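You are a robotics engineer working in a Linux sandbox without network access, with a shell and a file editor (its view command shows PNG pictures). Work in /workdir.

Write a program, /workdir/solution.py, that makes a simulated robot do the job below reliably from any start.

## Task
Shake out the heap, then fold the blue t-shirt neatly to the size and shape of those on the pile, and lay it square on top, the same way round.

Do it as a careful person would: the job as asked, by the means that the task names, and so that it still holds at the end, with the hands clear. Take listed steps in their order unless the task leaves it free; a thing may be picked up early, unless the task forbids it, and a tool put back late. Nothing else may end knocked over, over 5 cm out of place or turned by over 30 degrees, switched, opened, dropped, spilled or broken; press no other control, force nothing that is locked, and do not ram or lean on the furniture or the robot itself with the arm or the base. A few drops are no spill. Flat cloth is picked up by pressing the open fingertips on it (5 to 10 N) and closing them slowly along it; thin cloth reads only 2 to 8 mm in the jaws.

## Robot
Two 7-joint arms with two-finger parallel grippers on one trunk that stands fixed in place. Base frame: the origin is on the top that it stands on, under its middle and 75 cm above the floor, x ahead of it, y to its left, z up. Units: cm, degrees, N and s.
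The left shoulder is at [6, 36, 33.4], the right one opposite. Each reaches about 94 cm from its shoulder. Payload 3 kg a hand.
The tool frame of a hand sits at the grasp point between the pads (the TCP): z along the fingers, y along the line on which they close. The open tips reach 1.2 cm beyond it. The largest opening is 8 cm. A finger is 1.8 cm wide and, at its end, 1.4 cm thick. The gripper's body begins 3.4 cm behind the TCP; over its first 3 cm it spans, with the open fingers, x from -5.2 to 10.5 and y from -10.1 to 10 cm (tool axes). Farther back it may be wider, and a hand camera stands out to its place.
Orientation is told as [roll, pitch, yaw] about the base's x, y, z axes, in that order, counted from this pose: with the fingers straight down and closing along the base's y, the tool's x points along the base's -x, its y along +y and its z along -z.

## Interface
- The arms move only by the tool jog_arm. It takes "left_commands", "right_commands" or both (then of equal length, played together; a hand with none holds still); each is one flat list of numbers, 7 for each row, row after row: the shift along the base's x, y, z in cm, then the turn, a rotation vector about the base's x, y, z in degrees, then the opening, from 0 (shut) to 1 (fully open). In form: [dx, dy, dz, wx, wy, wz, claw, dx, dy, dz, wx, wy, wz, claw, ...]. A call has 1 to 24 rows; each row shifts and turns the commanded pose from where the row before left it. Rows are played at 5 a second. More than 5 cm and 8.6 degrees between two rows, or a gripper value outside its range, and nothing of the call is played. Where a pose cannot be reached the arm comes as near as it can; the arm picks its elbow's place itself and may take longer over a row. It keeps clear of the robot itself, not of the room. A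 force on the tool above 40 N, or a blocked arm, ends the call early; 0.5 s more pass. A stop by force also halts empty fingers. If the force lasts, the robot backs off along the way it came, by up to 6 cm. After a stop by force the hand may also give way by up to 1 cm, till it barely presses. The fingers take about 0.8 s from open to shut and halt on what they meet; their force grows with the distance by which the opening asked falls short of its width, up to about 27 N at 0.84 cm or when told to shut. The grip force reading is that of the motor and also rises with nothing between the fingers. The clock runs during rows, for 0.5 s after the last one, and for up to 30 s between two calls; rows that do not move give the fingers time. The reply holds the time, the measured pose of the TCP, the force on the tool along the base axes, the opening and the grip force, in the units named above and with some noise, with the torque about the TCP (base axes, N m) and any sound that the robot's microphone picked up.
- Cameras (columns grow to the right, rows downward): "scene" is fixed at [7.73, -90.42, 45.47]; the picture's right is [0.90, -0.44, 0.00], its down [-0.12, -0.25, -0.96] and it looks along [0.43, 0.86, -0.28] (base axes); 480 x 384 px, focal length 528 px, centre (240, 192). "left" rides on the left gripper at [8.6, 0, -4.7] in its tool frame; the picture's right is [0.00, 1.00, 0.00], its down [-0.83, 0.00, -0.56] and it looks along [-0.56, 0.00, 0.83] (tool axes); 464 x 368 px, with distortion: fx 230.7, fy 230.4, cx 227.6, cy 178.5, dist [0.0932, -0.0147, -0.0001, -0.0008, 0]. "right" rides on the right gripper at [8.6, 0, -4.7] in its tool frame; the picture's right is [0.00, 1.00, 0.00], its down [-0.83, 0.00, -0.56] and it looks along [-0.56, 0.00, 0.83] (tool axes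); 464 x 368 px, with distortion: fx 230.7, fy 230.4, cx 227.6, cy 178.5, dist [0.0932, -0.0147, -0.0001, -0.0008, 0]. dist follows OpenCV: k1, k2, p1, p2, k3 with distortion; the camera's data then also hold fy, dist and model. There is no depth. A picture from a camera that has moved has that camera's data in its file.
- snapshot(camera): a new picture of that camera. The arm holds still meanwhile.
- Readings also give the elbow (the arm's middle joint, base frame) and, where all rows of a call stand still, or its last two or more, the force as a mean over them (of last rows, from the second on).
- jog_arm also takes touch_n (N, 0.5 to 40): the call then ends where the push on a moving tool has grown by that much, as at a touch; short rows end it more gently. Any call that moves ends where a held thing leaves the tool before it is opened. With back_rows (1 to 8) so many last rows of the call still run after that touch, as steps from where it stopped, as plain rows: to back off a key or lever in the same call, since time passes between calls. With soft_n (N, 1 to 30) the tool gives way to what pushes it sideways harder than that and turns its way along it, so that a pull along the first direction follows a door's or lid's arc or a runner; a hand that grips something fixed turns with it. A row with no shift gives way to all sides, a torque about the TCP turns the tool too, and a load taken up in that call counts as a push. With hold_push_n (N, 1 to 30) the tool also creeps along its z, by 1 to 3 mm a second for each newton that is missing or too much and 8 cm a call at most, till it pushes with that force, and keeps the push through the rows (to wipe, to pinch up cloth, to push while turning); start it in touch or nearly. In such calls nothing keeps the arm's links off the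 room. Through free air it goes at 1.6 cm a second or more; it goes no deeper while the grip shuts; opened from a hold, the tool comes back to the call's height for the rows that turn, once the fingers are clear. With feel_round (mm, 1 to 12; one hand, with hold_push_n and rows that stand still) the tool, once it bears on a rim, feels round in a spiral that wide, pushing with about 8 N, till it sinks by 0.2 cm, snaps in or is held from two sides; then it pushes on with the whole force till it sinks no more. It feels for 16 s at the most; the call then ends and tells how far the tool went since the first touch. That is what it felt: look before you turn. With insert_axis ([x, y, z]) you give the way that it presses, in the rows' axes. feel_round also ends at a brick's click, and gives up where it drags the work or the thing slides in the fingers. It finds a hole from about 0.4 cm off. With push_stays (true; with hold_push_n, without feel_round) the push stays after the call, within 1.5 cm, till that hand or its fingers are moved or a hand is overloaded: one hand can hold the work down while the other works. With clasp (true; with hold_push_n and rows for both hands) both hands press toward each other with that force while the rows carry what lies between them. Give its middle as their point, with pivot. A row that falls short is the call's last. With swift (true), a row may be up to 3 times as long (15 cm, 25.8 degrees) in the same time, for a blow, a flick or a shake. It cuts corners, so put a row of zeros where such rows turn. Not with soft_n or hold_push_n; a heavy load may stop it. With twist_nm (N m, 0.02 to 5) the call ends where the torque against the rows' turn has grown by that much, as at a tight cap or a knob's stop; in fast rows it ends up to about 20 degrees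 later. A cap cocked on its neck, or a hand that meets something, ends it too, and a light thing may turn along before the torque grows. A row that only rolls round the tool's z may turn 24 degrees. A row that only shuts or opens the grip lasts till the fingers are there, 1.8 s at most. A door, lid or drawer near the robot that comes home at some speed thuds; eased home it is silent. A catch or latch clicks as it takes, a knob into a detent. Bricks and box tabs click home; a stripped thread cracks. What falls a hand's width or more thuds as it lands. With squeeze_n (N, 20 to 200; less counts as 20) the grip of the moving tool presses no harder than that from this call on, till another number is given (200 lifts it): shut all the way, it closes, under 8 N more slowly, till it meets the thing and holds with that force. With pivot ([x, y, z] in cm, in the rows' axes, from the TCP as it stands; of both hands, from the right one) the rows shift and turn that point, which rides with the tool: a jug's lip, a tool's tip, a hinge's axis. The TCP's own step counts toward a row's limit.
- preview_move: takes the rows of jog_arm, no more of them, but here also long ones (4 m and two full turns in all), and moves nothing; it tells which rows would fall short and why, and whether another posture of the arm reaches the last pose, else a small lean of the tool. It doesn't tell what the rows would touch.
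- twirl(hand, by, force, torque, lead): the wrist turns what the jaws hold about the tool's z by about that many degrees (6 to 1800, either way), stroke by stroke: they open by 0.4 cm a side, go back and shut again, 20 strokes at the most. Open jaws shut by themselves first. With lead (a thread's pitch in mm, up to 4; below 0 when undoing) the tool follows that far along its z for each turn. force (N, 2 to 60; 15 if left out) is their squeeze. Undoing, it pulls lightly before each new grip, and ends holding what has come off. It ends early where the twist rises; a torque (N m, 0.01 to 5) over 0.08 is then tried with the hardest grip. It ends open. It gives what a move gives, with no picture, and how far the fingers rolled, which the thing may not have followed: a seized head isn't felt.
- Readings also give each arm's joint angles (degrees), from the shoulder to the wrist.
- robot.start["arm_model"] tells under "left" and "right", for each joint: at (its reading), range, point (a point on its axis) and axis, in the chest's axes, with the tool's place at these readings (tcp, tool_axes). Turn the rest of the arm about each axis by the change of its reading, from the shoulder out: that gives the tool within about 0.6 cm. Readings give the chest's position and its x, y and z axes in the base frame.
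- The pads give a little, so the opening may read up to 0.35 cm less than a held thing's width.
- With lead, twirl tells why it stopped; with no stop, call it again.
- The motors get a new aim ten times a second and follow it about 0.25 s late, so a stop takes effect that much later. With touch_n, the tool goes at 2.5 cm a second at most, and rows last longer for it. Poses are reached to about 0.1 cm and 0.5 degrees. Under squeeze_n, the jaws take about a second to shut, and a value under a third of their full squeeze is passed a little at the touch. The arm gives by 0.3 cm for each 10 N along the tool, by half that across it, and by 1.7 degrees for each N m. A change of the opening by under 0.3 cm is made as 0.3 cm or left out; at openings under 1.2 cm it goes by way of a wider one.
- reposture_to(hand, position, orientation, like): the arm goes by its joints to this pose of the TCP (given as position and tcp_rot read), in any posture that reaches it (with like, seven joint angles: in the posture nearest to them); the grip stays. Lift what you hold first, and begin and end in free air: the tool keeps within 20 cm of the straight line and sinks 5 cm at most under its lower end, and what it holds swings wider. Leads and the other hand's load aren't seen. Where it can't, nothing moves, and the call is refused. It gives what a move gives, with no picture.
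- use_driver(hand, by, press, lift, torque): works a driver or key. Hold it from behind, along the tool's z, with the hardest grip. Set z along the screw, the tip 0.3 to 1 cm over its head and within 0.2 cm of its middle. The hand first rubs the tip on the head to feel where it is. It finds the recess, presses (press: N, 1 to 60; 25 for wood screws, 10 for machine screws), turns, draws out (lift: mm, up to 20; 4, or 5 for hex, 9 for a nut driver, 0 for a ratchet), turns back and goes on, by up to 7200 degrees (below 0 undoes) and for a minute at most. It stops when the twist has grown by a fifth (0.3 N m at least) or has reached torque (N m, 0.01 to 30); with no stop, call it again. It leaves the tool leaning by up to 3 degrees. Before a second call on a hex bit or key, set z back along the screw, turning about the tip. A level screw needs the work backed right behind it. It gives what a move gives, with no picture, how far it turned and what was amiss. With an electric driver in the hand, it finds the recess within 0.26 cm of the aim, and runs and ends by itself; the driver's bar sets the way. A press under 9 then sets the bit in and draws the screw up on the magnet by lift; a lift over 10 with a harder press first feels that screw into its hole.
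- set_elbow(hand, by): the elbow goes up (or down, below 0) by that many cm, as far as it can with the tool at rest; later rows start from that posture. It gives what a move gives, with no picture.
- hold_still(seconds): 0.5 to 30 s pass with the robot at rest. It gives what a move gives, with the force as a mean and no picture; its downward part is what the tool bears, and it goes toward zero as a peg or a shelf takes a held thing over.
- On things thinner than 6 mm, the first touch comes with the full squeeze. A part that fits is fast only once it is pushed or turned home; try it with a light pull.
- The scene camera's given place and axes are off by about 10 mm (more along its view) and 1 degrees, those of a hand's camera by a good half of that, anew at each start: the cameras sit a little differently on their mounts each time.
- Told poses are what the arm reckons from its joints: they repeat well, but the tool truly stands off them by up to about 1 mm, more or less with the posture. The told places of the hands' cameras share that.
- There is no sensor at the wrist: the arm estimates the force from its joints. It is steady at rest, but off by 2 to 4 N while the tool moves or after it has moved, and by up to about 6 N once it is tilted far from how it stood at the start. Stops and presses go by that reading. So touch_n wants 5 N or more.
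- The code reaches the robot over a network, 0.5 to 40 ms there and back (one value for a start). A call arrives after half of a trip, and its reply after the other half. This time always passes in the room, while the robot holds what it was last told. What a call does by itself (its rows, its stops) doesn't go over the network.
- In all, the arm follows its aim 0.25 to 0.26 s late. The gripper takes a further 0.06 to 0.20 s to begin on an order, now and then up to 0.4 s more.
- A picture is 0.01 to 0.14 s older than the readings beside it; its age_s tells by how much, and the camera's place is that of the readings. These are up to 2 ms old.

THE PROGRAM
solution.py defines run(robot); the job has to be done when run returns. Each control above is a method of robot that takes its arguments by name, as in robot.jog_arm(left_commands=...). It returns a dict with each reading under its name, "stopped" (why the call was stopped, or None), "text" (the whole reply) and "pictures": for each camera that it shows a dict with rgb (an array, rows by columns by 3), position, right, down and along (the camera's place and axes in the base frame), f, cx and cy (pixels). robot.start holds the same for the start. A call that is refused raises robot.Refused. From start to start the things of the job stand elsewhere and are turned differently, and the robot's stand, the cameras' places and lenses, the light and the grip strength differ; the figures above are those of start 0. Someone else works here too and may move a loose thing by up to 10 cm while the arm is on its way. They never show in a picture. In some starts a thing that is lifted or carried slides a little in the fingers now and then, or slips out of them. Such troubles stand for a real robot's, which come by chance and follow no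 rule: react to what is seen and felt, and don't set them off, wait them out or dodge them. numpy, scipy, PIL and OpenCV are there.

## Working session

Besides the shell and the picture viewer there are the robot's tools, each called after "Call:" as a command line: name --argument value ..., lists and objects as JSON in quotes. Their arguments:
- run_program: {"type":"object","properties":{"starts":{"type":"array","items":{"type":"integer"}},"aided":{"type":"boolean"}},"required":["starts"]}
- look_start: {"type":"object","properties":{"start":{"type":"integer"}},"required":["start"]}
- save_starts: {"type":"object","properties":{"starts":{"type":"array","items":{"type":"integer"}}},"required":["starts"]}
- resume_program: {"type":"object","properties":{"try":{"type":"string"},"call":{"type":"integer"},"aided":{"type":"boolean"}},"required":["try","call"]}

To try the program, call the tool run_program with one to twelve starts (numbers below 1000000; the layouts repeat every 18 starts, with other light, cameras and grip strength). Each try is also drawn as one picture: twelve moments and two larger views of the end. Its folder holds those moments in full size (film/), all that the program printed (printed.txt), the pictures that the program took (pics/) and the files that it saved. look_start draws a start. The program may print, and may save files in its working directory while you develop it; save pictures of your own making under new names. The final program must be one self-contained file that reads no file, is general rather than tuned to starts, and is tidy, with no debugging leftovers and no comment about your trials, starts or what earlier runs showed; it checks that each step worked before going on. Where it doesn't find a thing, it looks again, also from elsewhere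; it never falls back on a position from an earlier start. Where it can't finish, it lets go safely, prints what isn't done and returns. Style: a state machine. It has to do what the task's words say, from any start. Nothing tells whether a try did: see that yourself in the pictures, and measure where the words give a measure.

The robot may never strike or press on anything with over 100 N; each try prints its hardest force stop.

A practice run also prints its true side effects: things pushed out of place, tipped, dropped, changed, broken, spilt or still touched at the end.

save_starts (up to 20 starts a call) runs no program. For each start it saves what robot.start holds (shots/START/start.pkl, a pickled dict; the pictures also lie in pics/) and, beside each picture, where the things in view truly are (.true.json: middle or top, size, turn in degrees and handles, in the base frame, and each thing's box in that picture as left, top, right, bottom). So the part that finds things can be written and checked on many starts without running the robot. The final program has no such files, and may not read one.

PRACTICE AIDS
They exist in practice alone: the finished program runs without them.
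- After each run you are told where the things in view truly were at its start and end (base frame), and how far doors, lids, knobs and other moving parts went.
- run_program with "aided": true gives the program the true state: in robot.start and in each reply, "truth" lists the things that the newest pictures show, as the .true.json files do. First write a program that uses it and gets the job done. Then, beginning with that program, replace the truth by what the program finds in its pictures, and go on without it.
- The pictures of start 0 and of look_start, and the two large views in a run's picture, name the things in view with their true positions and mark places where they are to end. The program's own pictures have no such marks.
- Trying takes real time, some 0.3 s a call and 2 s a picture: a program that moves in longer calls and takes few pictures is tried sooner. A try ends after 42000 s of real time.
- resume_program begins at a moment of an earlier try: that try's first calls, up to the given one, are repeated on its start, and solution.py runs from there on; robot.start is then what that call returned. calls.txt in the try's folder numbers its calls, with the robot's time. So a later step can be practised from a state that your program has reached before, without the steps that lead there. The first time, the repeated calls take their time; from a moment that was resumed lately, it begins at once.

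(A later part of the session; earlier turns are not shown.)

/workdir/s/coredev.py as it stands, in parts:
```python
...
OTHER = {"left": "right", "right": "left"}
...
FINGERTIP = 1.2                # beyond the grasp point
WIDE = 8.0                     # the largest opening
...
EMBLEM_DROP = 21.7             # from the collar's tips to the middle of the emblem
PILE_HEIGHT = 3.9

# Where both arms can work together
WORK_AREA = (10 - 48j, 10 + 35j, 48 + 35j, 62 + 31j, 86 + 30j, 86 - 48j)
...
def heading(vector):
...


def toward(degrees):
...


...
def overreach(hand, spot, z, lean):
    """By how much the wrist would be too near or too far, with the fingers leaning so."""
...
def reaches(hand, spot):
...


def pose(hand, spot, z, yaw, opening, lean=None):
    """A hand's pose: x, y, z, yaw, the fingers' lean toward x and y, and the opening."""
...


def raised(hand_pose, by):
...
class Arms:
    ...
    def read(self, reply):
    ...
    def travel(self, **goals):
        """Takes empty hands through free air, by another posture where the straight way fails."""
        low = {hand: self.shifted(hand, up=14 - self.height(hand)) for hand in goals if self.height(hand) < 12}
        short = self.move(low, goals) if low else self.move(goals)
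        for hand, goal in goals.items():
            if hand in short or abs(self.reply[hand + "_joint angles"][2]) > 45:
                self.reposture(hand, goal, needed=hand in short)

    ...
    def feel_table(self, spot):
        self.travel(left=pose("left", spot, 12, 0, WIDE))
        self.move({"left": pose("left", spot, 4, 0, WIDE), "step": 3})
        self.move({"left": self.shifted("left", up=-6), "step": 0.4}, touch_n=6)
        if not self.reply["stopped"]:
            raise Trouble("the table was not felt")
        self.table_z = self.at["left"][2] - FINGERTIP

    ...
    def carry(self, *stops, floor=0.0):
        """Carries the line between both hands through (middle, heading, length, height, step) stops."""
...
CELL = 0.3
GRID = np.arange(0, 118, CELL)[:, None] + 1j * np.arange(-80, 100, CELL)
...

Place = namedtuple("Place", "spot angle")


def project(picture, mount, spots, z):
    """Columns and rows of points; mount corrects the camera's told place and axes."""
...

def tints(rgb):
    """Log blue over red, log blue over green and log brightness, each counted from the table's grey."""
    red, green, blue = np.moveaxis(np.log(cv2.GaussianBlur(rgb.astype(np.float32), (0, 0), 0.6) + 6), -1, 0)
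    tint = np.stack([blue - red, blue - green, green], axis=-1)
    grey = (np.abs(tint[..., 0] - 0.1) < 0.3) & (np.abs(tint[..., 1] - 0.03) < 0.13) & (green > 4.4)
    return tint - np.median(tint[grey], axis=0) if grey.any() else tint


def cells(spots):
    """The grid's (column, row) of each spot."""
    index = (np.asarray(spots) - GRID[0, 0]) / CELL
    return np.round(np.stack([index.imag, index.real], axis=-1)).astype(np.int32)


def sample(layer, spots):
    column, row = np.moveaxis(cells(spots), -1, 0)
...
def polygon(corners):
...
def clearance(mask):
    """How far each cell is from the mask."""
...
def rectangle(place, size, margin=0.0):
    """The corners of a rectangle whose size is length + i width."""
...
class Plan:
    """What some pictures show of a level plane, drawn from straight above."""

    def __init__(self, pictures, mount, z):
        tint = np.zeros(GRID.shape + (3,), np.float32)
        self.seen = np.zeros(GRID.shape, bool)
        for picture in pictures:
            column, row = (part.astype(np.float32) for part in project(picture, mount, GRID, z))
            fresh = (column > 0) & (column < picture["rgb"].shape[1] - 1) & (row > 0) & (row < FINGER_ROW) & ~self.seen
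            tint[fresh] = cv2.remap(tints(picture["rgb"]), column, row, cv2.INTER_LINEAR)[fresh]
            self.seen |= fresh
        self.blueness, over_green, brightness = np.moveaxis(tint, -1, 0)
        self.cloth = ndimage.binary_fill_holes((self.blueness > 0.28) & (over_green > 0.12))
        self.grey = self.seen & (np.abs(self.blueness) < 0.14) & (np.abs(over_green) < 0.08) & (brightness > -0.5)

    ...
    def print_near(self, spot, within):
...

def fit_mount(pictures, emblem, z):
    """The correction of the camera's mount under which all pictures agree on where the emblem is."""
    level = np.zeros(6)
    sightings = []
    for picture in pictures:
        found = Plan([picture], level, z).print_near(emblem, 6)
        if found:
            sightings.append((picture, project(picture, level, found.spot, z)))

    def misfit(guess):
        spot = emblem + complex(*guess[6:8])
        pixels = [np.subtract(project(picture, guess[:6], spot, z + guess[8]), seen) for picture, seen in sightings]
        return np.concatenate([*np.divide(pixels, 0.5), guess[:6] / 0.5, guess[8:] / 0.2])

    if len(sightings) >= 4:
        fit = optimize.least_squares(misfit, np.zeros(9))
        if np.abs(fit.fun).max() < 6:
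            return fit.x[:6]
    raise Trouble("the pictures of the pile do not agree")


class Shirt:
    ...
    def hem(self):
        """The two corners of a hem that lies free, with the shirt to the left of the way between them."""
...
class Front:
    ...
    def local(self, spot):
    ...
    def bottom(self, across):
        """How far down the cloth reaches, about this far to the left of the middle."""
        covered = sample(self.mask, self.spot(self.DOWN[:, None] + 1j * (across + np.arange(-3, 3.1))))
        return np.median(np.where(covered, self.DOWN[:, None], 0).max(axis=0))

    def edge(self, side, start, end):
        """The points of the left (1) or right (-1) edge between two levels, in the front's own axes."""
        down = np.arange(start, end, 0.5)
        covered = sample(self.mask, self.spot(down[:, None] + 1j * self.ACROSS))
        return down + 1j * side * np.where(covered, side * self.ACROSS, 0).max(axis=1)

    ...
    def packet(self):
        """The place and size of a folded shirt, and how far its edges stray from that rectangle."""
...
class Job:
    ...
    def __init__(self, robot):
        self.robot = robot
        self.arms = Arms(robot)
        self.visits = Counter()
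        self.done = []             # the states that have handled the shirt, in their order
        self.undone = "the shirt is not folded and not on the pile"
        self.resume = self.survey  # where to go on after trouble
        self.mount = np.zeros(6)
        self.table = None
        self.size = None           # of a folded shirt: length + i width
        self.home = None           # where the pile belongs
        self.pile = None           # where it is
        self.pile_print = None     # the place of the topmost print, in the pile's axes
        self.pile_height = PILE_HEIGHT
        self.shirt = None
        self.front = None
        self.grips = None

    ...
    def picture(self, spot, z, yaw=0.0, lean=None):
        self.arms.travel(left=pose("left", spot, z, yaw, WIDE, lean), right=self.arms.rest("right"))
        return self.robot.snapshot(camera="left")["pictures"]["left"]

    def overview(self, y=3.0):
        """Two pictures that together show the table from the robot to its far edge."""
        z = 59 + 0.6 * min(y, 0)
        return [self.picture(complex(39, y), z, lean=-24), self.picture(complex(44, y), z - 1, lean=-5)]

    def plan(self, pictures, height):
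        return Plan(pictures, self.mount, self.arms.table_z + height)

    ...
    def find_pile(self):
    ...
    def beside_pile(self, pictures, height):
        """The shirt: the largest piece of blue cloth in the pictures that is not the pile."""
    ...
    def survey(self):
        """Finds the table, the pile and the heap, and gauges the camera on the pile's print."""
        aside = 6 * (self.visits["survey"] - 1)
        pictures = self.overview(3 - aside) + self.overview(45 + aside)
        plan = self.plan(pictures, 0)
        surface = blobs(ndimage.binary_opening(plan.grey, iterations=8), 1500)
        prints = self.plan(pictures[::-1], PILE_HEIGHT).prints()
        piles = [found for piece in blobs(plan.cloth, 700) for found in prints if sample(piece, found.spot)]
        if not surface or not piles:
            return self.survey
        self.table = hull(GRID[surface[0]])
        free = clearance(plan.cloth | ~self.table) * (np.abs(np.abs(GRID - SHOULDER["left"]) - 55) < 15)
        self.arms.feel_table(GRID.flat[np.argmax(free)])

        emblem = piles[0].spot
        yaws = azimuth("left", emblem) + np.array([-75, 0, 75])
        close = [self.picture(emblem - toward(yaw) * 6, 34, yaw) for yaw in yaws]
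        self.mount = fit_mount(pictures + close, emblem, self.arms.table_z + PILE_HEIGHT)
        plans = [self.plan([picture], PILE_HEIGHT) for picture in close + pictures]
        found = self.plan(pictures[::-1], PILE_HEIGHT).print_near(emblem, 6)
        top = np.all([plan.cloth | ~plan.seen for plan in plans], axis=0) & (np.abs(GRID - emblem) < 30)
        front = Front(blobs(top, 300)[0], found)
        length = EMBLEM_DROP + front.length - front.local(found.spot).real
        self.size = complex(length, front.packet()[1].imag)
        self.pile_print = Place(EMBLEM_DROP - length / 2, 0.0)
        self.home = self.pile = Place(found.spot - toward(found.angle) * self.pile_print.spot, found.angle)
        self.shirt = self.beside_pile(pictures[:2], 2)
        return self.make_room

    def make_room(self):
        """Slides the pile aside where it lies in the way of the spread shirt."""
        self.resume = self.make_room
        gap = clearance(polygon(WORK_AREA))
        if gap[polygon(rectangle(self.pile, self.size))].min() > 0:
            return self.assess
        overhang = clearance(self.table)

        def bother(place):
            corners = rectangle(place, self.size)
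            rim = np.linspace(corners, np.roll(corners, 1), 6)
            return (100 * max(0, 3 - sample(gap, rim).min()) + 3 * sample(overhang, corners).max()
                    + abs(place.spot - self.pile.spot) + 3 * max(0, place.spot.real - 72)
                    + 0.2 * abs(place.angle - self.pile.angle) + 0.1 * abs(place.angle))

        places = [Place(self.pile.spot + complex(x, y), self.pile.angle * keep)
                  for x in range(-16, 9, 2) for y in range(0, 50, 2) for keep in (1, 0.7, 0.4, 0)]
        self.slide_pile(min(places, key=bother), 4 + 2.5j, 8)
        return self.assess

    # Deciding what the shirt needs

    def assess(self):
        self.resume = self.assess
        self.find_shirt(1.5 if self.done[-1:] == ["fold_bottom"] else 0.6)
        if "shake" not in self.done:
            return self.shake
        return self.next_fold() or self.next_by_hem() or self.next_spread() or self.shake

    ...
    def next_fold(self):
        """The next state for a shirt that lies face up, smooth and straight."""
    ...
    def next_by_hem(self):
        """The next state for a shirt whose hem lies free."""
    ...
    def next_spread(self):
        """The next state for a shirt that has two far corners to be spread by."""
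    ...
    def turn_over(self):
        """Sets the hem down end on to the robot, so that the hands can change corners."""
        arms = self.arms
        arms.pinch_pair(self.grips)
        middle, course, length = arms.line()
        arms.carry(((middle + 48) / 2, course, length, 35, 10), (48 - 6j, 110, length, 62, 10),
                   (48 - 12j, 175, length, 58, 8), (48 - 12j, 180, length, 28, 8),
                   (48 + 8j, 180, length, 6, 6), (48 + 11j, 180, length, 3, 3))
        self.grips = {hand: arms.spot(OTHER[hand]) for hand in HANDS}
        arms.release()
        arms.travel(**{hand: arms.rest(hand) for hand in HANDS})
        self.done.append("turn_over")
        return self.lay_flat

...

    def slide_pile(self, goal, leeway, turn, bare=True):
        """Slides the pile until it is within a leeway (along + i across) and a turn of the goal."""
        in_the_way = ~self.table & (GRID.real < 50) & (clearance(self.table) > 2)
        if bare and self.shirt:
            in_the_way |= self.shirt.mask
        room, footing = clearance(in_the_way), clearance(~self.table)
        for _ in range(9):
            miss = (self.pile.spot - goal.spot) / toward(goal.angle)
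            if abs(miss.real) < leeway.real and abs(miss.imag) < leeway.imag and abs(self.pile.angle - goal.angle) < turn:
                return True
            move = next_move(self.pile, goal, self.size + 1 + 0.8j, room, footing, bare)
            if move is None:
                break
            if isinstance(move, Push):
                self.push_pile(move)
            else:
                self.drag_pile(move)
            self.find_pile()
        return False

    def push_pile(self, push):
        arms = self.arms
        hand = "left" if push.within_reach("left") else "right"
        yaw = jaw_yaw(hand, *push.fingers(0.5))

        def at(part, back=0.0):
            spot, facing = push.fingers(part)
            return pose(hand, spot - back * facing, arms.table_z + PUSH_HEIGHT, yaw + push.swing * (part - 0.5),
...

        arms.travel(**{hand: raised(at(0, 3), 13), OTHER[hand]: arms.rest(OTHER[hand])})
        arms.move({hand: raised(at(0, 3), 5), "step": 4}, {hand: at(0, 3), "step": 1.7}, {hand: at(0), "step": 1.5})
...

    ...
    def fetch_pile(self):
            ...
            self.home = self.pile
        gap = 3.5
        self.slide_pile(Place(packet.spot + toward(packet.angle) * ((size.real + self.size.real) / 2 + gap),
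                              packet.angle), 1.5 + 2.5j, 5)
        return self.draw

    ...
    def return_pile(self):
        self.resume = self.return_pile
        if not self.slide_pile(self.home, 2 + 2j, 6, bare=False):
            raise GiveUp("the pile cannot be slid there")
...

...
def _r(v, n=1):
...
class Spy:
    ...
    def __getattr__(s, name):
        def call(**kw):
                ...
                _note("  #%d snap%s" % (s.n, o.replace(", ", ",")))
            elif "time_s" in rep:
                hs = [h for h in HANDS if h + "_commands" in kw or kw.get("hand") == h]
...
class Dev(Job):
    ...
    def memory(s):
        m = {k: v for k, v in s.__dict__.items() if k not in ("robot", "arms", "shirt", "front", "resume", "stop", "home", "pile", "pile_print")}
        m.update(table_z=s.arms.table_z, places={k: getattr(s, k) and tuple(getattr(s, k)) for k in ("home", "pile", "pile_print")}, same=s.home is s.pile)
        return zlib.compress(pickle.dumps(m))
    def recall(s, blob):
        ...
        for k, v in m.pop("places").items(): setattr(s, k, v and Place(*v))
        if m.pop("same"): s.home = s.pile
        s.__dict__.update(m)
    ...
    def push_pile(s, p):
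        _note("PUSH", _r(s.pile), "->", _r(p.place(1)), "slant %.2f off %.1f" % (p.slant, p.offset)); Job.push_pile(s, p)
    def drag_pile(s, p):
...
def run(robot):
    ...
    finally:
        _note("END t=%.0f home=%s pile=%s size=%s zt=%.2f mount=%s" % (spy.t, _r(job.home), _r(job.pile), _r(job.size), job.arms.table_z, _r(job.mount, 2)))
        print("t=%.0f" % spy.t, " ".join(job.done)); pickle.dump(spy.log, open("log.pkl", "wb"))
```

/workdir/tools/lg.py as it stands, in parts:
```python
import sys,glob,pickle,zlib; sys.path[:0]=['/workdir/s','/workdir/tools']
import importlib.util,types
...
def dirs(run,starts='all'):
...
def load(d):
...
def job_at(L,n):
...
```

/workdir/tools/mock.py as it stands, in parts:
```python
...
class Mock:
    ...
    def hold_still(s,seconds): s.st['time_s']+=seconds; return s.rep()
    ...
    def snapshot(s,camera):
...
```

```bash
cd /workdir && cat > s/3_pile.py <<'E'


# -------------------------------------------------------------------------- sliding the pile

PUSH_LEAN = 22.0               # the fingers lean toward the pile, so that they touch only its foot
PUSH_HEIGHT = 1.75
GYRATION = 240.0               # the square of the radius at which the table's friction acts on the pile
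FACINGS = np.array([1, 1j, -1, -1j])


class Push:
    """A push with both open fingertips on one side of the pile, which moves it along an arc.

    facing is the push's direction in the pile's axes, offset how far from the side's middle it acts.
    Arrays in their place describe many pushes at once.
    """

    def __init__(self, start, size, facing, length, offset):
        self.start, self.size, self.facing, self.length = start, size, facing, length
        sideways = np.imag(facing) != 0
        most = np.where(sideways, 9, 3)
        self.offset = np.clip(offset, -most, most)
        self.swing = -np.degrees(self.offset * length / GYRATION)
        self.contact = facing * (1j * self.offset - np.where(sideways, size.imag, size.real) / 2 - FINGERTIP)

    @classmethod
    def aimed(cls, start, size, goal):
        """The single push that ends nearest to the goal."""
        way = (goal.spot - start.spot) / toward(start.angle)
        facing = FACINGS[np.round(heading(way) / 90).astype(int) % 4]
        way = way / facing
        length = np.maximum(np.abs(way), 1)
        trust = length ** 2 / (length ** 2 + 1200)
        swing = trust * 2 * heading(way) + (1 - trust) * (goal.angle - start.angle)
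        return cls(start, size, facing, length / np.sinc(swing / 360), -GYRATION * np.radians(swing) / length)

    def pick(self, index):
        spot, angle, *rest = (part[index] for part in
                              np.broadcast_arrays(*self.start, self.facing, self.length, self.offset))
        return Push(Place(spot, angle), self.size, *rest)

    def place(self, part=1.0):
        turned = self.swing * part
        chord = self.facing * self.length * part * np.sinc(turned / 360)
        return Place(self.start.spot + chord * toward(self.start.angle + turned / 2), self.start.angle + turned)

    def fingers(self, part, back=0.0):
        """Where the fingers are after this part of the push, and which way they push."""
        spot, angle = self.place(part)
        return spot + toward(angle) * (self.contact - back * self.facing), toward(angle) * self.facing

    def within_reach(self, hand):
        return sum(overreach(hand, spot, PUSH_HEIGHT, PUSH_LEAN * facing)
                   for spot, facing in (self.fingers(0, 3), self.fingers(0.5), self.fingers(1))) == 0


class Route:
    """Plans up to three moves that take the pile to a goal, clear of the shirt and on the table."""

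    def __init__(self, size, table, shirt, bare):
        self.size, self.bare = size + 0.4 + 0.4j, bare
        self.from_shirt = clearance(shirt)
        self.from_edge = clearance(~table)
        self.from_bench = clearance((GRID.real < 50) & (clearance(table) > 2) & (GRID.imag < 66))

    def fits(self, place):
        fine = sample(self.from_edge, place.spot) > 10
        for corner in rectangle(Place(0, 0), self.size):
            spot = place.spot + toward(place.angle) * corner
            fine &= (sample(self.from_shirt, spot) > 1.2) & (sample(self.from_bench, spot) > 1.2)
        return fine

    def effort(self, push):
        fine = push.within_reach("left") | push.within_reach("right")
        for part in (0, 0.25, 0.5, 0.75, 1):
            fine &= sample(self.from_shirt, push.fingers(part, 5)[0]) > 12
            fine &= sample(self.from_bench, push.fingers(part)[0]) > 5
            fine &= self.fits(push.place(max(part, 0.25)))
        return np.where(fine, 10 + 0.15 * push.length + 0.002 * push.length ** 2 + 0.06 * push.offset ** 2, np.inf)

    def fan(self, start):
        facing, length, offset = (part.ravel() for part in
                                  np.meshgrid(FACINGS, np.geomspace(3, 45, 14), np.linspace(-9, 9, 9)))
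        return Push(start, self.size, facing, length, offset)

    def finish(self, places, goal, miss):
        """The cost of ending at these places, or after one more push from them; miss is 1 at the limit."""
        def flaw(place):
            return 25 * miss(place) ** 2 + 80 * (miss(place) > 0.8)

        last = Push.aimed(places, self.size, goal)
        cost = flaw(last.place())
        promising = cost <= max(100, cost.min())
        cost[promising] += self.effort(last.pick(promising))
        return np.minimum(flaw(places), np.where(promising, cost, np.inf))

    def first_move(self, start, goal, miss):
        """A Push, a Place to drag a bare pile to, or None where nothing would help."""
        fan, direct = self.fan(start), Push.aimed(start, self.size, goal)
        drags = np.append(np.outer([3, 6, 10, 15], toward(np.arange(0, 360, 30))), goal.spot - start.spot)
        dragged = Place(start.spot + drags, np.full(len(drags), start.angle))
        may_drag = self.fits(dragged) & [self.bare and reaches("left", spot) for spot in dragged.spot]
        places = Place(*(np.hstack(parts) for parts in zip(direct.place(), fan.place(), dragged)))
        cost = np.hstack([self.effort(direct), self.effort(fan), np.where(may_drag, 20 + 2 * np.abs(drags), np.inf)])
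        usable = np.flatnonzero(np.isfinite(cost))
        if not len(usable):
            return None
        places = Place(places.spot[usable, None], places.angle[usable, None])
        second = self.fan(places)
        onward = self.finish(second.place(), goal, miss)
        promising = onward < 200
        onward[promising] += self.effort(second.pick(promising))
        onward = np.hstack([np.where(promising, onward, np.inf), self.finish(places, goal, miss)])
        total = cost[usable] + onward.min(axis=1)
        if total.min() > 25 * miss(start) ** 2 + 80:
            return None
        best = usable[np.argmin(total)] - 1
        if best < len(fan.length):
            return direct if best < 0 else fan.pick(best)
        return Place(dragged.spot[best - len(fan.length)], start.angle)


def off_by(goal, along, across, turn):
    """A measure of how far places are from the goal, which is 1 at these leeways."""
    def miss(place):
        way = (place.spot - goal.spot) / toward(goal.angle)
        return np.sqrt((way.real / along) ** 2 + (way.imag / across) ** 2 + ((place.angle - goal.angle) / turn) ** 2)
    return miss
E
python3 - <<'E'
import re
def sub(f,a,b,n=1):
    s=open(f).read(); assert s.count(a)>=1,(f,a); open(f,'w').write(s.replace(a,b))
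def between(f,a,b,new):
    s=open(f).read(); i=s.index(a); j=s.index(b,i); open(f,'w').write(s[:i]+new+s[j:])
open('tools/ed.py','w').write('''def sub(f,a,b):
    f='/workdir/s/'+{1:'1_arms',2:'2_vision',3:'3_pile',4:'4_job','d':'dev'}[f]+'.py'
    s=open(f).read(); assert s.count(a)>=1,(f,a); open(f,'w').write(s.replace(a,b))
def between(f,a,b,new):
    f='/workdir/s/'+{1:'1_arms',2:'2_vision',3:'3_pile',4:'4_job','d':'dev'}[f]+'.py'
    s=open(f).read(); i=s.index(a); j=s.index(b,i+1); open(f,'w').write(s[:i]+new+s[j:])
''')
E
python3 - <<'E'
import sys; sys.path[:0]=['/workdir/tools']
from ed import *
between(2,'def tints','def cells','''def tints(rgb):
    """Log blue over red, log blue over green and log brightness."""
    red, green, blue = np.moveaxis(np.log(cv2.GaussianBlur(rgb.astype(np.float32), (0, 0), 0.6) + 6), -1, 0)
    return np.stack([blue - red, blue - green, green], axis=-1)


def table_tint(picture):
    """The tint of the grey table in a picture of the work area, which tells the camera's colour cast."""
    column, row = project(picture, np.zeros(6), np.arange(50, 85)[:, None] + 1j * np.arange(-25, 35), 0)
    tint = cv2.remap(tints(picture["rgb"]), column.astype(np.float32), row.astype(np.float32), cv2.INTER_NEAREST,
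                     borderMode=cv2.BORDER_REPLICATE)
    return np.median(tint[tint[..., 0] < np.percentile(tint[..., 0], 25) + 0.2], axis=0)


''')
sub(2,'Place = namedtuple("Place", "spot angle")','Place = namedtuple("Place", "spot angle")\nCamera = namedtuple("Camera", "mount grey")')
sub(2,'def __init__(self, pictures, mount, z):','def __init__(self, pictures, camera, z):')
sub(2,'project(picture, mount, GRID, z))','project(picture, camera.mount, GRID, z))')
sub(2,'cv2.INTER_LINEAR)[fresh]','cv2.INTER_LINEAR)[fresh] - camera.grey')
sub(2,'(self.blueness > 0.28) & (over_green > 0.12)','(self.blueness > 0.23) & (over_green > 0.1)')
sub(2,'def fit_mount(pictures, emblem, z):','def fit_mount(pictures, grey, emblem, z):')
sub(2,'Plan([picture], level, z)','Plan([picture], Camera(level, grey), z)')
sub(2,'self.DOWN[:, None], 0).max(axis=0))','self.DOWN[:, None], 0).max(axis=0)) + CELL / 2')
sub(2,'side * np.where(covered, side * self.ACROSS, 0).max(axis=1)','side * (np.where(covered, side * self.ACROSS, 0).max(axis=1) + CELL / 2)')
sub(1,'''pose("left", spot, 4, 0, WIDE), "step": 3})''','''pose("left", spot, 2.8, 0, WIDE), "step": 2.5})''')
sub(1,'''up=-6), "step": 0.4}''','''up=-4), "step": 0.2}''')
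sub(1,'''            if hand in short or abs(self.reply[hand + "_joint angles"][2]) > 45:
''','''            twisted = abs(self.reply[hand + "_joint angles"][2]) > 40 and goal[2] > 30
            if hand in short or twisted:
''')
sub(4,'self.mount = np.zeros(6)','self.camera = None')
sub(4,'Plan(pictures, self.mount,','Plan(pictures, self.camera,')
sub(4,'''        return self.robot.snapshot(''','''        self.robot.hold_still(seconds=0.5)
        return self.robot.snapshot(''')
sub(4,'self.picture(complex(44, y), z - 1, lean=-5)','self.picture(complex(47, y), z - 1, lean=4)')
sub(4,'''        plan = self.plan(pictures, 0)
''','''        self.camera = Camera(np.zeros(6), table_tint(pictures[1]))
        plan = self.plan(pictures, 0)
''')
sub(4,'''self.mount = fit_mount(pictures + close, emblem, self.arms.table_z + PILE_HEIGHT)
''','''mount = fit_mount(pictures + close, self.camera.grey, emblem, self.arms.table_z + PILE_HEIGHT)
        self.camera = Camera(mount, self.camera.grey)
''')
sub(4,'''found = self.plan(pictures[::-1], PILE_HEIGHT).print_near(emblem, 6)
''','''found = plans[1].print_near(emblem, 6) or piles[0]
''')
sub(4,'''        self.size = complex(length, front.packet()[1].imag)
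''','''        self.size = complex(length, front.packet()[1].imag) + ROUNDING
''')
sub(1,'PILE_HEIGHT = 3.9\n','PILE_HEIGHT = 3.9\nROUNDING = 0.7 + 0.8j           # what the rounded edges of a folded shirt add to the size of its top\n')
between(4,'        overhang = clearance(self.table)','    # Deciding','''        overhang = clearance(self.table)
        corners = rectangle(Place(0, 0), self.size)
        rim = np.linspace(corners, np.roll(corners, 1), 2, endpoint=False).ravel()

        def miss(place):
            spots = [place.spot + toward(place.angle) * point for point in rim]
            return (np.maximum(0, 3 - sample(gap, spots).min(axis=0)) / 2.9 + sample(overhang, spots).max(axis=0) / 8
                    + np.maximum(0, place.spot.real - 72) / 12 + np.abs(place.angle - 5) / 100)

        self.slide_pile(Place(complex(min(self.pile.spot.real, 70), 52), 0.0), miss)
        return self.assess

''')
between(4,'    def slide_pile','            if isinstance(move, Push)','''    def slide_pile(self, goal, miss, bare=True):
        """Slides the pile toward the goal until its miss is under 1; tells whether that was reached."""
        shirt = self.shirt.mask if bare and self.shirt else np.zeros(GRID.shape, bool)
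        route = Route(self.size, self.table, shirt, bare)
        for _ in range(9):
            move = route.first_move(self.pile, goal, miss) if miss(self.pile) >= 1 else None
            if move is None:
                break
''')
sub(4,'''            self.find_pile()
        return False
''','''            self.find_pile()
        return miss(self.pile) < 1
''')
between(4,'            spot, facing = push.fingers(part)','        arms.travel(**{hand: raised(at','''            spot, facing = push.fingers(part, back)
            return pose(hand, spot, arms.table_z + PUSH_HEIGHT, yaw + push.swing * (part - 0.5), WIDE, PUSH_LEAN * facing)

''')
between(4,'        gap = 3.5','        return self.draw','''        berth = Place(packet.spot + toward(packet.angle) * ((size.real + self.size.real) / 2 + 3.3), packet.angle)
        self.slide_pile(berth, off_by(berth, 1.7, 3, 7))
''')
sub(4,'self.slide_pile(self.home, 2 + 2j, 6, bare=False)','self.slide_pile(self.home, off_by(self.home, 2.3, 2.3, 9), bare=False)')
between(4,'        arms.carry(((middle + 48) / 2','        self.grips = {hand: arms.spot(OTHER','''        arms.carry(((middle + 48) / 2, course, length, 35, 10), (47 + 4j, 110, length, 62, 10),
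                   (47 + 8j, 170, length, 56, 8), (47 + 8j, 178, length, 26, 8),
                   (48 - 7j, 178, length, 6, 6), (48 - 10j, 178, length, 3, 3))
''')
sub('d','''"slant %.2f off %.1f" % (p.slant, p.offset)''','''"off %.1f" % p.offset''')
sub('d','_r(job.mount, 2)','_r(job.camera, 2)')
sub('d','"home", "pile", "pile_print")}\n        m.update(','"home", "pile", "pile_print", "camera")}\n        m.update(camera=s.camera and tuple(s.camera), ')
sub('d','''        if m.pop("same")''','''        m["camera"] = m.get("camera") and Camera(*m["camera"])
        if m.pop("same")''')
sub('d','elif "time_s" in rep:','elif "time_s" in rep and name != "hold_still":')
E
python3 - <<'E'
import sys; sys.path[:0]=['/workdir/tools']
from lg import *
import coredev,time
coredev.FINGER_ROW=367
L=load('026_start44'); j=job_at(L,999); j.size=36.8+28.3j
j.pile=Place(69.3+47.7j,-13); j.done=['shake','spread']
for r,i in (('012',9),('012',10),('012',18),('014',9),('014',19),('015',7),('015',16),('010',12),('011',16),('009',13)):
    l=pickle.load(open(f'runs/{r}_start10/log.pkl','rb'))[i]; j.camera=Camera(np.zeros(6),table_tint(l['pic']))
    t=time.time(); j.shirt=j.beside_pile([l['pic']],.6); j.grips=None
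    s=j.next_fold() or j.next_by_hem() or j.next_spread()
    print(r,i,s and s.__name__,rr(j.grips),'hem',rr(j.shirt.hem()),rr(j.shirt.print),j.shirt.print and rr([j.front.tips,j.front.local(j.front.emblem),j.front.length,j.front.packet()]),round(time.time()-t,2))
# planner
for d in dirs('026'):
    L=load(d); j=job_at(L,999)
    if not j.home: continue
    j.size=36.8+28.3j; j.shirt=None; rng=np.random.default_rng(1); o=[]
    def push(p): 
        q=p.place(); j.pile=Place(q.spot+complex(*rng.normal(0,.2+.012*p.length,2)),q.angle+1.5+rng.normal(0,.7)); o.append('P%s'%rr(q,0))
    def drag(q): j.pile=Place(j.pile.spot+(q.spot-j.pile.spot)*.88,q.angle+rng.normal(0,2)); o.append('D%s'%rr(q,0))
    j.push_pile=push; j.drag_pile=drag; j.find_pile=lambda:0; t=time.time()
    j.make_room(); o.append('|')
    j.shirt=types.SimpleNamespace(mask=polygon(rectangle(Place(30.5+0j,0),36.5+28j))); b=Place(70.5+0j,0.)
    o.append(str(j.slide_pile(b,off_by(b,1.7,3,7)))); o.append(str(j.slide_pile(j.home,off_by(j.home,2.3,2.3,9),False)))
    print(d[-2:],rr(j.home),' '.join(o).replace('.0','').replace(', ',','),round(time.time()-t,1))
E
```

```text
012 9 lay_flat {'left': (79.2, 11.7), 'right': (75.2, -32.1)} hem [(77.1, -33.8), (81.3, 13.0)] None None 0.05
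012 10 lay_flat {'left': (77.7, 14.3), 'right': (76.1, -30.7)} hem [(78.0, -32.3), (79.8, 15.7)] None None 0.04
012 18 lay_flat {'left': (83.2, 15.7), 'right': (83.5, -29.3)} hem [(85.5, -30.8), (85.2, 17.2)] [(41.9, -5.2), -3.2] [[(20.7, 3.5), (19.8, -11.1)], (21.7, -0.1), 67.3, [[(53.9, -5.6), -1.9], (67.3, 48.9), 5.8]] 0.05
014 9 fold_side {'right': (83.3, -16.9), 'left': (24.0, -14.1)} hem [(30.6, -32.3), (84.6, -26.0)] [(40.2, -1.7), -1.6] [[(19.0, 7.3), (18.6, -7.1)], (21.5, -0.6), 66.1, [[(51.9, -7.6), 0.4], (66.1, 37.9), 6.6]] 0.04
014 19 spread {'left': (24.7, 11.1), 'right': (85.1, -8.6)} hem [(38.1, -31.4), (85.2, -16.1)] [(41.0, -1.6), 5.1] [[(19.6, 5.2), (21.6, -9.8)], (20.5, -0.5), 65.8, [[(54.0, -4.7), 6.5], (65.8, 32.5), 8.9]] 0.04
015 7 fold_bottom {'left': (57.0, 8.5), 'right': (56.1, -15.6)} hem None [(40.4, -3.2), -1.4] [[(18.9, 5.9), (18.3, -8.9)], (21.8, -0.6), 66.4, [[(51.8, -3.4), -2.1], (66.4, 28.0), 1.5]] 0.04
015 16 fetch_pile None hem None [(44.0, -3.5), -1.0] [[(22.2, 5.1), (22.3, -9.7)], (21.8, -0.4), 37.3, [[(40.9, -3.4), -1.3], (37.3, 31.0), 1.5]] 0.03
010 12 lay_flat {'left': (65.2, 14.8), 'right': (64.6, -31.4)} hem [(66.6, -32.9), (67.2, 16.3)] None None 0.04
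011 16 None None hem [(27.3, 17.2), (20.7, -30.2)] [(44.2, -11.1), 107.7] [[(42.2, -32.8), (56.0, -28.4)], (20.1, -0.6), 45.4, [[(44.9, -8.0), 109.0], (45.4, 45.7), 18.9]] 0.07
009 13 lay_flat {'left': (34.6, 9.6), 'right': (74.4, -18.4)} hem [(76.8, -17.6), (34.5, 12.1)] None None 0.05
37 [(53.7, 66.1), 6.1] | P[(64,31),26] P[(71,0),-2] True P[(72,-10),17] P[(62,19),18] P[(53,66),2] True 0.5
38 [(59.6, 33.4), 51.8] | P[(62,33),31] P[(71,0),-3] True P[(72,-15),15] P[(50,24),41] P[(59,34),51] True 0.5
39 [(52.2, 53.4), 12.7] | P[(60,36),34] P[(71,0),-2] True P[(70,-8),9] P[(66,8),19] P[(62,20),21] P[(52,53),11] True 0.6
40 [(56.5, 53.7), 24.8] | P[(60,41),30] P[(71,0),-2] True P[(69,11),11] P[(65,27),13] P[(56,54),23] True 0.6
41 [(65.0, 61.0), -2.2] | P[(66,48),12] P[(71,0),-2] True P[(68,20),10] P[(66,31),6] P[(65,61),-2] True 0.6
42 [(72.3, 30.8), -26.3] | P[(73,43),2] P[(72,20),-9] P[(70,0),1] True P[(69,11),8] P[(72,31),-27] True 0.5
44 [(68.1, 44.8), -1.8] | P[(68,38),6] P[(71,0),-1] True P[(70,20),1] P[(69,45),0] True 0.5
45 [(80.1, 26.4), -33.9] | P[(67,34),13] P[(71,0),-1] True P[(75,19),-31] P[(79,27),-35] True 0.4
47 [(76.9, 23.0), 4.7] | P[(70,-0),1] True P[(70,17),2] P[(69,22),4] P[(77,23),4] True 0.4
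51 [(73.2, 41.3), -5.7] | P[(72,47),-2] P[(71,-0),-3] True P[(71,16),-9] P[(74,41),-4] True 0.4
```

```bash
cd /workdir && wc -l s/*.py tools/*.py && cat s/1_arms.py
```

```text
   329 s/1_arms.py
   235 s/2_vision.py
   128 s/3_pile.py
   450 s/4_job.py
  1097 s/core.py
  1223 s/coredev.py
    81 s/dev.py
    22 s/t1.py
     6 tools/ed.py
    33 tools/lg.py
    16 tools/mk.py
    52 tools/mock.py
    18 tools/mont.py
    11 tools/o.py
    18 tools/orth.py
    14 tools/show.py
    15 tools/t1.py
    15 tools/t2.py
  3763 total
"""Shake out a heaped t-shirt, fold it like those on the pile and lay it square on top.

The job is a state machine (class Job). The shirt is shaken out, spread by two corners until its
hem lies free, and laid face up by the hem. Its sides and then its lower half are folded under.
Both hands are needed to move the folded shirt, so the pile is slid to where both reach it, the
shirt is drawn onto it, and the pile is slid back to its place. The left hand's camera checks every
step, and what it shows decides the next one.

Units are cm, degrees and N. Points and directions in the table's plane are complex numbers x + iy.
"""
import itertools
import math
from collections import Counter, namedtuple

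import cv2
import numpy as np
from scipy import ndimage, optimize
from scipy.sparse.csgraph import dijkstra
from scipy.spatial.transform import Rotation

# The robot
HANDS = ("left", "right")
OTHER = {"left": "right", "right": "left"}
SIDE = {"left": 1, "right": -1}
SHOULDER = {"left": 6 + 36j, "right": 6 - 36j}
SHOULDER_Z = 33.4
HAND_LENGTH = 20.7             # from the wrist to the grasp point
WRIST_OFFSET = 8.8             # from the wrist to the tool's axis
WRIST_SPAN = (26.0, 69.5)      # how near to its shoulder and how far from it a wrist may be
FINGERTIP = 1.2                # beyond the grasp point
WIDE = 8.0                     # the largest opening
REST = {"left": 35 + 52j, "right": 39 - 45j}

# The shirt
SHIRT_LENGTH = 66.5            # from the collar's tips to the hem
HEM_WIDTH = 47.5
EMBLEM_DROP = 21.7             # from the collar's tips to the middle of the emblem
PILE_HEIGHT = 3.9
ROUNDING = 0.7 + 0.8j           # what the rounded edges of a folded shirt add to the size of its top

# Where both arms can work together
WORK_AREA = (10 - 48j, 10 + 35j, 48 + 35j, 62 + 31j, 86 + 30j, 86 - 48j)
SPREAD_Y = -6.0


class Trouble(Exception):
    """A step went wrong; letting go and looking again may mend it."""


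class GiveUp(Exception):
    """The job cannot be finished."""


# ---------------------------------------------------------------------------------- geometry

def unit(vector):
    return vector / np.maximum(np.abs(vector), 1e-9)


def heading(vector):
    return np.degrees(np.angle(vector))


def toward(degrees):
    return np.exp(1j * np.radians(degrees))


def wrap(degrees, period=360.0):
    return (degrees + period / 2) % period - period / 2


def azimuth(hand, spot):
    return heading(spot - SHOULDER[hand])


def overreach(hand, spot, z, lean):
    """By how much the wrist would be too near or too far, with the fingers leaning so."""
    tilt = np.radians(np.abs(lean))
    level, upright = unit(lean) * np.sin(tilt), -np.cos(tilt)
    out = spot - SHOULDER[hand] - HAND_LENGTH * level
    up = z - SHOULDER_Z - HAND_LENGTH * upright
    along = np.real(out * np.conj(level)) + up * upright
    across = np.sqrt(np.maximum(np.abs(out) ** 2 + up ** 2 - along ** 2, 0))
    span = np.hypot(along, across - WRIST_OFFSET)
    return np.maximum(0, np.maximum(WRIST_SPAN[0] - span, span - WRIST_SPAN[1]))


def least_lean(hand, spot, z, floor=0.0):
    """The smallest lean that reaches the spot and keeps the gripper's body above the floor."""
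    limit = int(min(90, 20 + 5 * max(0, z - floor - 2)))
    leans = unit(spot - SHOULDER[hand]) * np.array(sorted(range(-min(limit, 40), limit + 1), key=abs))
    return leans[np.argmin(overreach(hand, spot, z, leans))]


def reaches(hand, spot):
    return overreach(hand, spot, 2, least_lean(hand, spot, 2)) < 1.2


def pose(hand, spot, z, yaw, opening, lean=None):
    """A hand's pose: x, y, z, yaw, the fingers' lean toward x and y, and the opening."""
    lean = least_lean(hand, spot, z) if lean is None else complex(lean)
    return np.array([spot.real, spot.imag, z, yaw, lean.real, lean.imag, opening])


def raised(hand_pose, by):
    return hand_pose + [0, 0, by, 0, 0, 0, 0]


def jaw_yaw(hand, spot, crease):
    """The easier of the two yaws at which the jaws close across this direction."""
    easiest = azimuth(hand, spot) - 20 * SIDE[hand]
    return easiest + wrap(heading(crease) - easiest, 180)


def attitude(hand_pose):
    _, _, _, yaw, lean_x, lean_y, _ = hand_pose
    return (Rotation.from_rotvec([lean_y, -lean_x, 0], degrees=True)
            * Rotation.from_euler("z", yaw, degrees=True))


def share_out(first, second):
    """Which hand takes which of two spots, or None where they cannot be held together."""
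    for left, right in sorted([(first, second), (second, first)], key=lambda pair: -pair[0].imag):
        uncrossed = left.imag - right.imag > -8
        if uncrossed and abs(left - right) > 20 and reaches("left", left) and reaches("right", right):
            return {"left": left, "right": right}
    return None


# -------------------------------------------------------------------------------------- arms

class Arms:
    """Moves both hands through poses and handles cloth with them."""

    def __init__(self, robot):
        self.robot = robot
        self.table_z = 0.0
        self.at = {}
        for hand in HANDS:
            spot = complex(*robot.start[hand + "_position"][:2])
            yaw = azimuth(hand, spot) + SIDE[hand] * robot.start[hand + "_joint angles"][6]
            self.at[hand] = pose(hand, spot, 0, yaw, robot.start[hand + "_opening"])
        self.read(robot.start)

    def read(self, reply):
        self.reply = reply
        for hand, now in self.at.items():
            turn = Rotation.from_euler("xyz", reply[hand + "_tcp_rot"], degrees=True)
            x, y, z = turn.apply([0, 0, -1])
            lean = unit(complex(x, y)) * math.degrees(math.acos(np.clip(-z, -1, 1)))
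            upright = Rotation.from_rotvec([-lean.imag, lean.real, 0], degrees=True) * turn
            yaw = now[3] + wrap(upright.as_rotvec(degrees=True)[2] - now[3])
            self.at[hand] = np.array([*reply[hand + "_position"], yaw, lean.real, lean.imag, now[6]])

    def spot(self, hand):
        return complex(*self.at[hand][:2])

    def height(self, hand):
        return self.at[hand][2] - self.table_z

    def holds(self, hand):
        return self.at[hand][6] == 0 and self.reply[hand + "_opening"] > 0.1

    def line(self):
        """The middle, heading and length of the line from the right hand to the left one."""
        left, right = self.spot("left"), self.spot("right")
        return (left + right) / 2, 90 + wrap(heading(left - right) - 90), abs(left - right)

    def shifted(self, hand, by=0j, up=0.0, opening=None):
        goal = self.at[hand] + [by.real, by.imag, up, 0, 0, 0, 0]
        if opening is not None:
            goal[6] = opening
        return goal

    def play(self, tracks, **options):
        """Plays one pose a row for each hand; returns the hands that fell short."""
        for first in range(0, len(next(iter(tracks.values()))), 24):
            commands = {}
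            for hand, track in tracks.items():
                rows = commands[hand + "_commands"] = []
                for goal in track[first:first + 24]:
                    shift = goal[:3] - self.at[hand][:3]
                    turn = (attitude(goal) * attitude(self.at[hand]).inv()).as_rotvec(degrees=True)
                    size = max(np.linalg.norm(shift) / 4.99, np.linalg.norm(turn) / 8.59)
                    if size > 1:
                        commands["swift"] = True
                    rows += (np.append(shift, turn) / max(1, size / 3)).tolist()
                    rows.append(float(np.clip(goal[6] / WIDE, 0, 1)))
                    self.at[hand] = goal
            try:
                self.read(self.robot.jog_arm(**commands, **options))
            except self.robot.Refused as refusal:
                self.read(self.reply)
                raise Trouble(f"a move was refused: {refusal}") from refusal
            if self.reply["stopped"] and "touch_n" not in options:
                raise Trouble(self.reply["stopped"])
        return [hand for hand, track in tracks.items()
                if abs(self.spot(hand) - complex(*track[-1][:2])) > 2
                or np.linalg.norm((self.at[hand] - track[-1])[3:6]) > 12]

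    def move(self, *legs, **options):
        """Goes straight from leg to leg. A leg gives poses by hand, and a step or a number of rows."""
        tracks = {hand: [self.at[hand]] for hand in HANDS if any(hand in leg for leg in legs)}
        for leg in legs:
            ways = {hand: leg.get(hand, track[-1]) - track[-1] for hand, track in tracks.items()}
            rows = math.ceil(max(leg.get("rows", 1),
                                 *(np.linalg.norm(way[:3]) / leg.get("step", 12) for way in ways.values()),
                                 *(np.linalg.norm(way[3:6]) / 20 for way in ways.values())))
            for hand, track in tracks.items():
                track += [track[-1] + ways[hand] * (row + 1) / rows for row in range(rows)]
        return self.play({hand: track[1:] for hand, track in tracks.items()}, **options)

    def travel(self, **goals):
        """Takes empty hands through free air, by another posture where the straight way fails."""
        low = {hand: self.shifted(hand, up=14 - self.height(hand)) for hand in goals if self.height(hand) < 12}
        short = self.move(low, goals) if low else self.move(goals)
        for hand, goal in goals.items():
            twisted = abs(self.reply[hand + "_joint angles"][2]) > 40 and goal[2] > 30
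            if hand in short or twisted:
                self.reposture(hand, goal, needed=hand in short)

    def reposture(self, hand, goal, needed):
        facing = azimuth(hand, complex(*goal[:2]))
        elbow_up = [-SIDE[hand] * facing, 10, 0, 110, 0, 60, SIDE[hand] * (goal[3] - facing)]
        try:
            reply = self.robot.reposture_to(hand=hand, position=goal[:3].tolist(),
                                            orientation=attitude(goal).as_euler("xyz", degrees=True).tolist(),
                                            like=[float(angle) for angle in elbow_up])
        except self.robot.Refused as refusal:
            if needed:
                raise Trouble(f"the {hand} hand cannot get there: {refusal}") from refusal
        else:
            self.at[hand] = goal
            self.read(reply)

    def rest(self, hand):
        return pose(hand, REST[hand], 40, -20 * SIDE[hand], WIDE)

    def feel_table(self, spot):
        self.travel(left=pose("left", spot, 12, 0, WIDE))
        self.move({"left": pose("left", spot, 2.8, 0, WIDE), "step": 2.5})
        self.move({"left": self.shifted("left", up=-4), "step": 0.2}, touch_n=6)
        if not self.reply["stopped"]:
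            raise Trouble("the table was not felt")
        self.table_z = self.at["left"][2] - FINGERTIP

    def pinch(self, grips, opening=4.0, thickness=0.5):
        """Presses the open fingertips on the cloth and closes them. grips: (spot, yaw) by hand."""
        surface = max(self.table_z, 0.0)
        down = {}
        for hand, (spot, yaw) in grips.items():
            lean = least_lean(hand, spot, 2)
            down[hand] = pose(hand, spot, surface + FINGERTIP + thickness + 0.02 * abs(lean), yaw, opening, lean)
        self.travel(**{hand: raised(down[hand], 10) if hand in grips else self.rest(hand) for hand in HANDS})
        self.move({**{hand: raised(goal, 2) for hand, goal in down.items()}, "step": 4.5}, {**down, "step": 2.1})
        self.move({**{hand: self.shifted(hand) for hand in grips}, "rows": 3 + 3 * (surface - self.table_z)},
                  {hand: self.shifted(hand, opening=0) for hand in grips}, hold_push_n=8)
        self.check_hold(grips)

    def pinch_pair(self, spots, **how):
        """Pinches two spots so that both creases lie along the line between them."""
        course = 90 + wrap(heading(spots["left"] - spots["right"]) - 90)
        self.pinch({"left": (spots["left"], course - 180), "right": (spots["right"], course)}, **how)

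    def check_hold(self, hands):
        for hand in hands:
            if not self.holds(hand):
                raise Trouble(f"the {hand} hand holds no cloth")

    def sweep(self, ways, floor=0.0):
        """Takes held cloth through one (spot, height, yaw) a row, leaning the hands as they need."""
        tracks = {}
        for hand, way in ways.items():
            lean = complex(*self.at[hand][4:6])
            tracks[hand] = []
            for spot, height, yaw in way:
                z = self.table_z + height
                change = least_lean(hand, spot, z, self.table_z + floor) - lean
                lean += unit(change) * min(abs(change), 16)
                tracks[hand].append(pose(hand, spot, z, yaw, 0, lean))
        self.play(tracks)
        self.check_hold(ways)

    def lead(self, stops, steps):
        """Leads each holding hand straight through its (spot, height) stops, at one step a leg."""
        ways = {hand: [(self.spot(hand), self.height(hand), self.at[hand][3])] for hand in stops}
        for leg, step in enumerate(steps):
            moves = {hand: (stops[hand][leg][0] - way[-1][0], stops[hand][leg][1] - way[-1][1])
                     for hand, way in ways.items()}
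            rows = max(1, *(math.ceil(math.hypot(abs(by), up) / step) for by, up in moves.values()))
            for hand, (by, up) in moves.items():
                spot, height, yaw = ways[hand][-1]
                ways[hand] += [(spot + by * part, height + up * part, yaw)
                               for part in np.arange(1, rows + 1) / rows]
        self.sweep({hand: way[1:] for hand, way in ways.items()})

    def carry(self, *stops, floor=0.0):
        """Carries the line between both hands through (middle, heading, length, height, step) stops."""
        now = np.array([*self.line(), (self.height("left") + self.height("right")) / 2])
        twist = {hand: self.at[hand][3] - now[1].real for hand in HANDS}
        ways = {hand: [] for hand in HANDS}
        for *goal, step in stops:
            change = np.abs(goal - now)
            farthest = math.hypot(change[0], change[3]) + (change[2] + math.radians(change[1]) * goal[2]) / 2
            for middle, *rest in np.linspace(now, goal, max(1, math.ceil(farthest / step)) + 1)[1:]:
                course, length, height = np.real(rest)
                for hand in HANDS:
                    ways[hand].append((middle + SIDE[hand] * toward(course) * length / 2, height, course + twist[hand]))
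            now = np.array(goal)
        self.sweep(ways, floor)

    def tension(self):
        pull = np.subtract(self.reply["right_force"], self.reply["left_force"]) / 2
        return (complex(*pull[:2]) / toward(self.line()[1])).real

    def tauten(self, longest):
        """Parts the hands until the cloth between them pulls; returns a length just short of that."""
        while self.tension() < 3 and self.line()[2] < longest:
            apart = toward(self.line()[1]) * (1.3 if self.tension() < 1.5 else 0.7)
            if self.move({hand: self.shifted(hand, SIDE[hand] * apart) for hand in HANDS}):
                break
            longest -= 0.1
        return self.line()[2] - 1 - min(self.tension(), 15) / 6

    def release(self, opening=3.5):
        shut = [hand for hand in HANDS if self.at[hand][6] < 1]
        if shut:
            self.move({hand: self.shifted(hand, opening=opening) for hand in shut},
                      {**{hand: self.shifted(hand, up=6, opening=opening) for hand in shut}, "step": 3})
```

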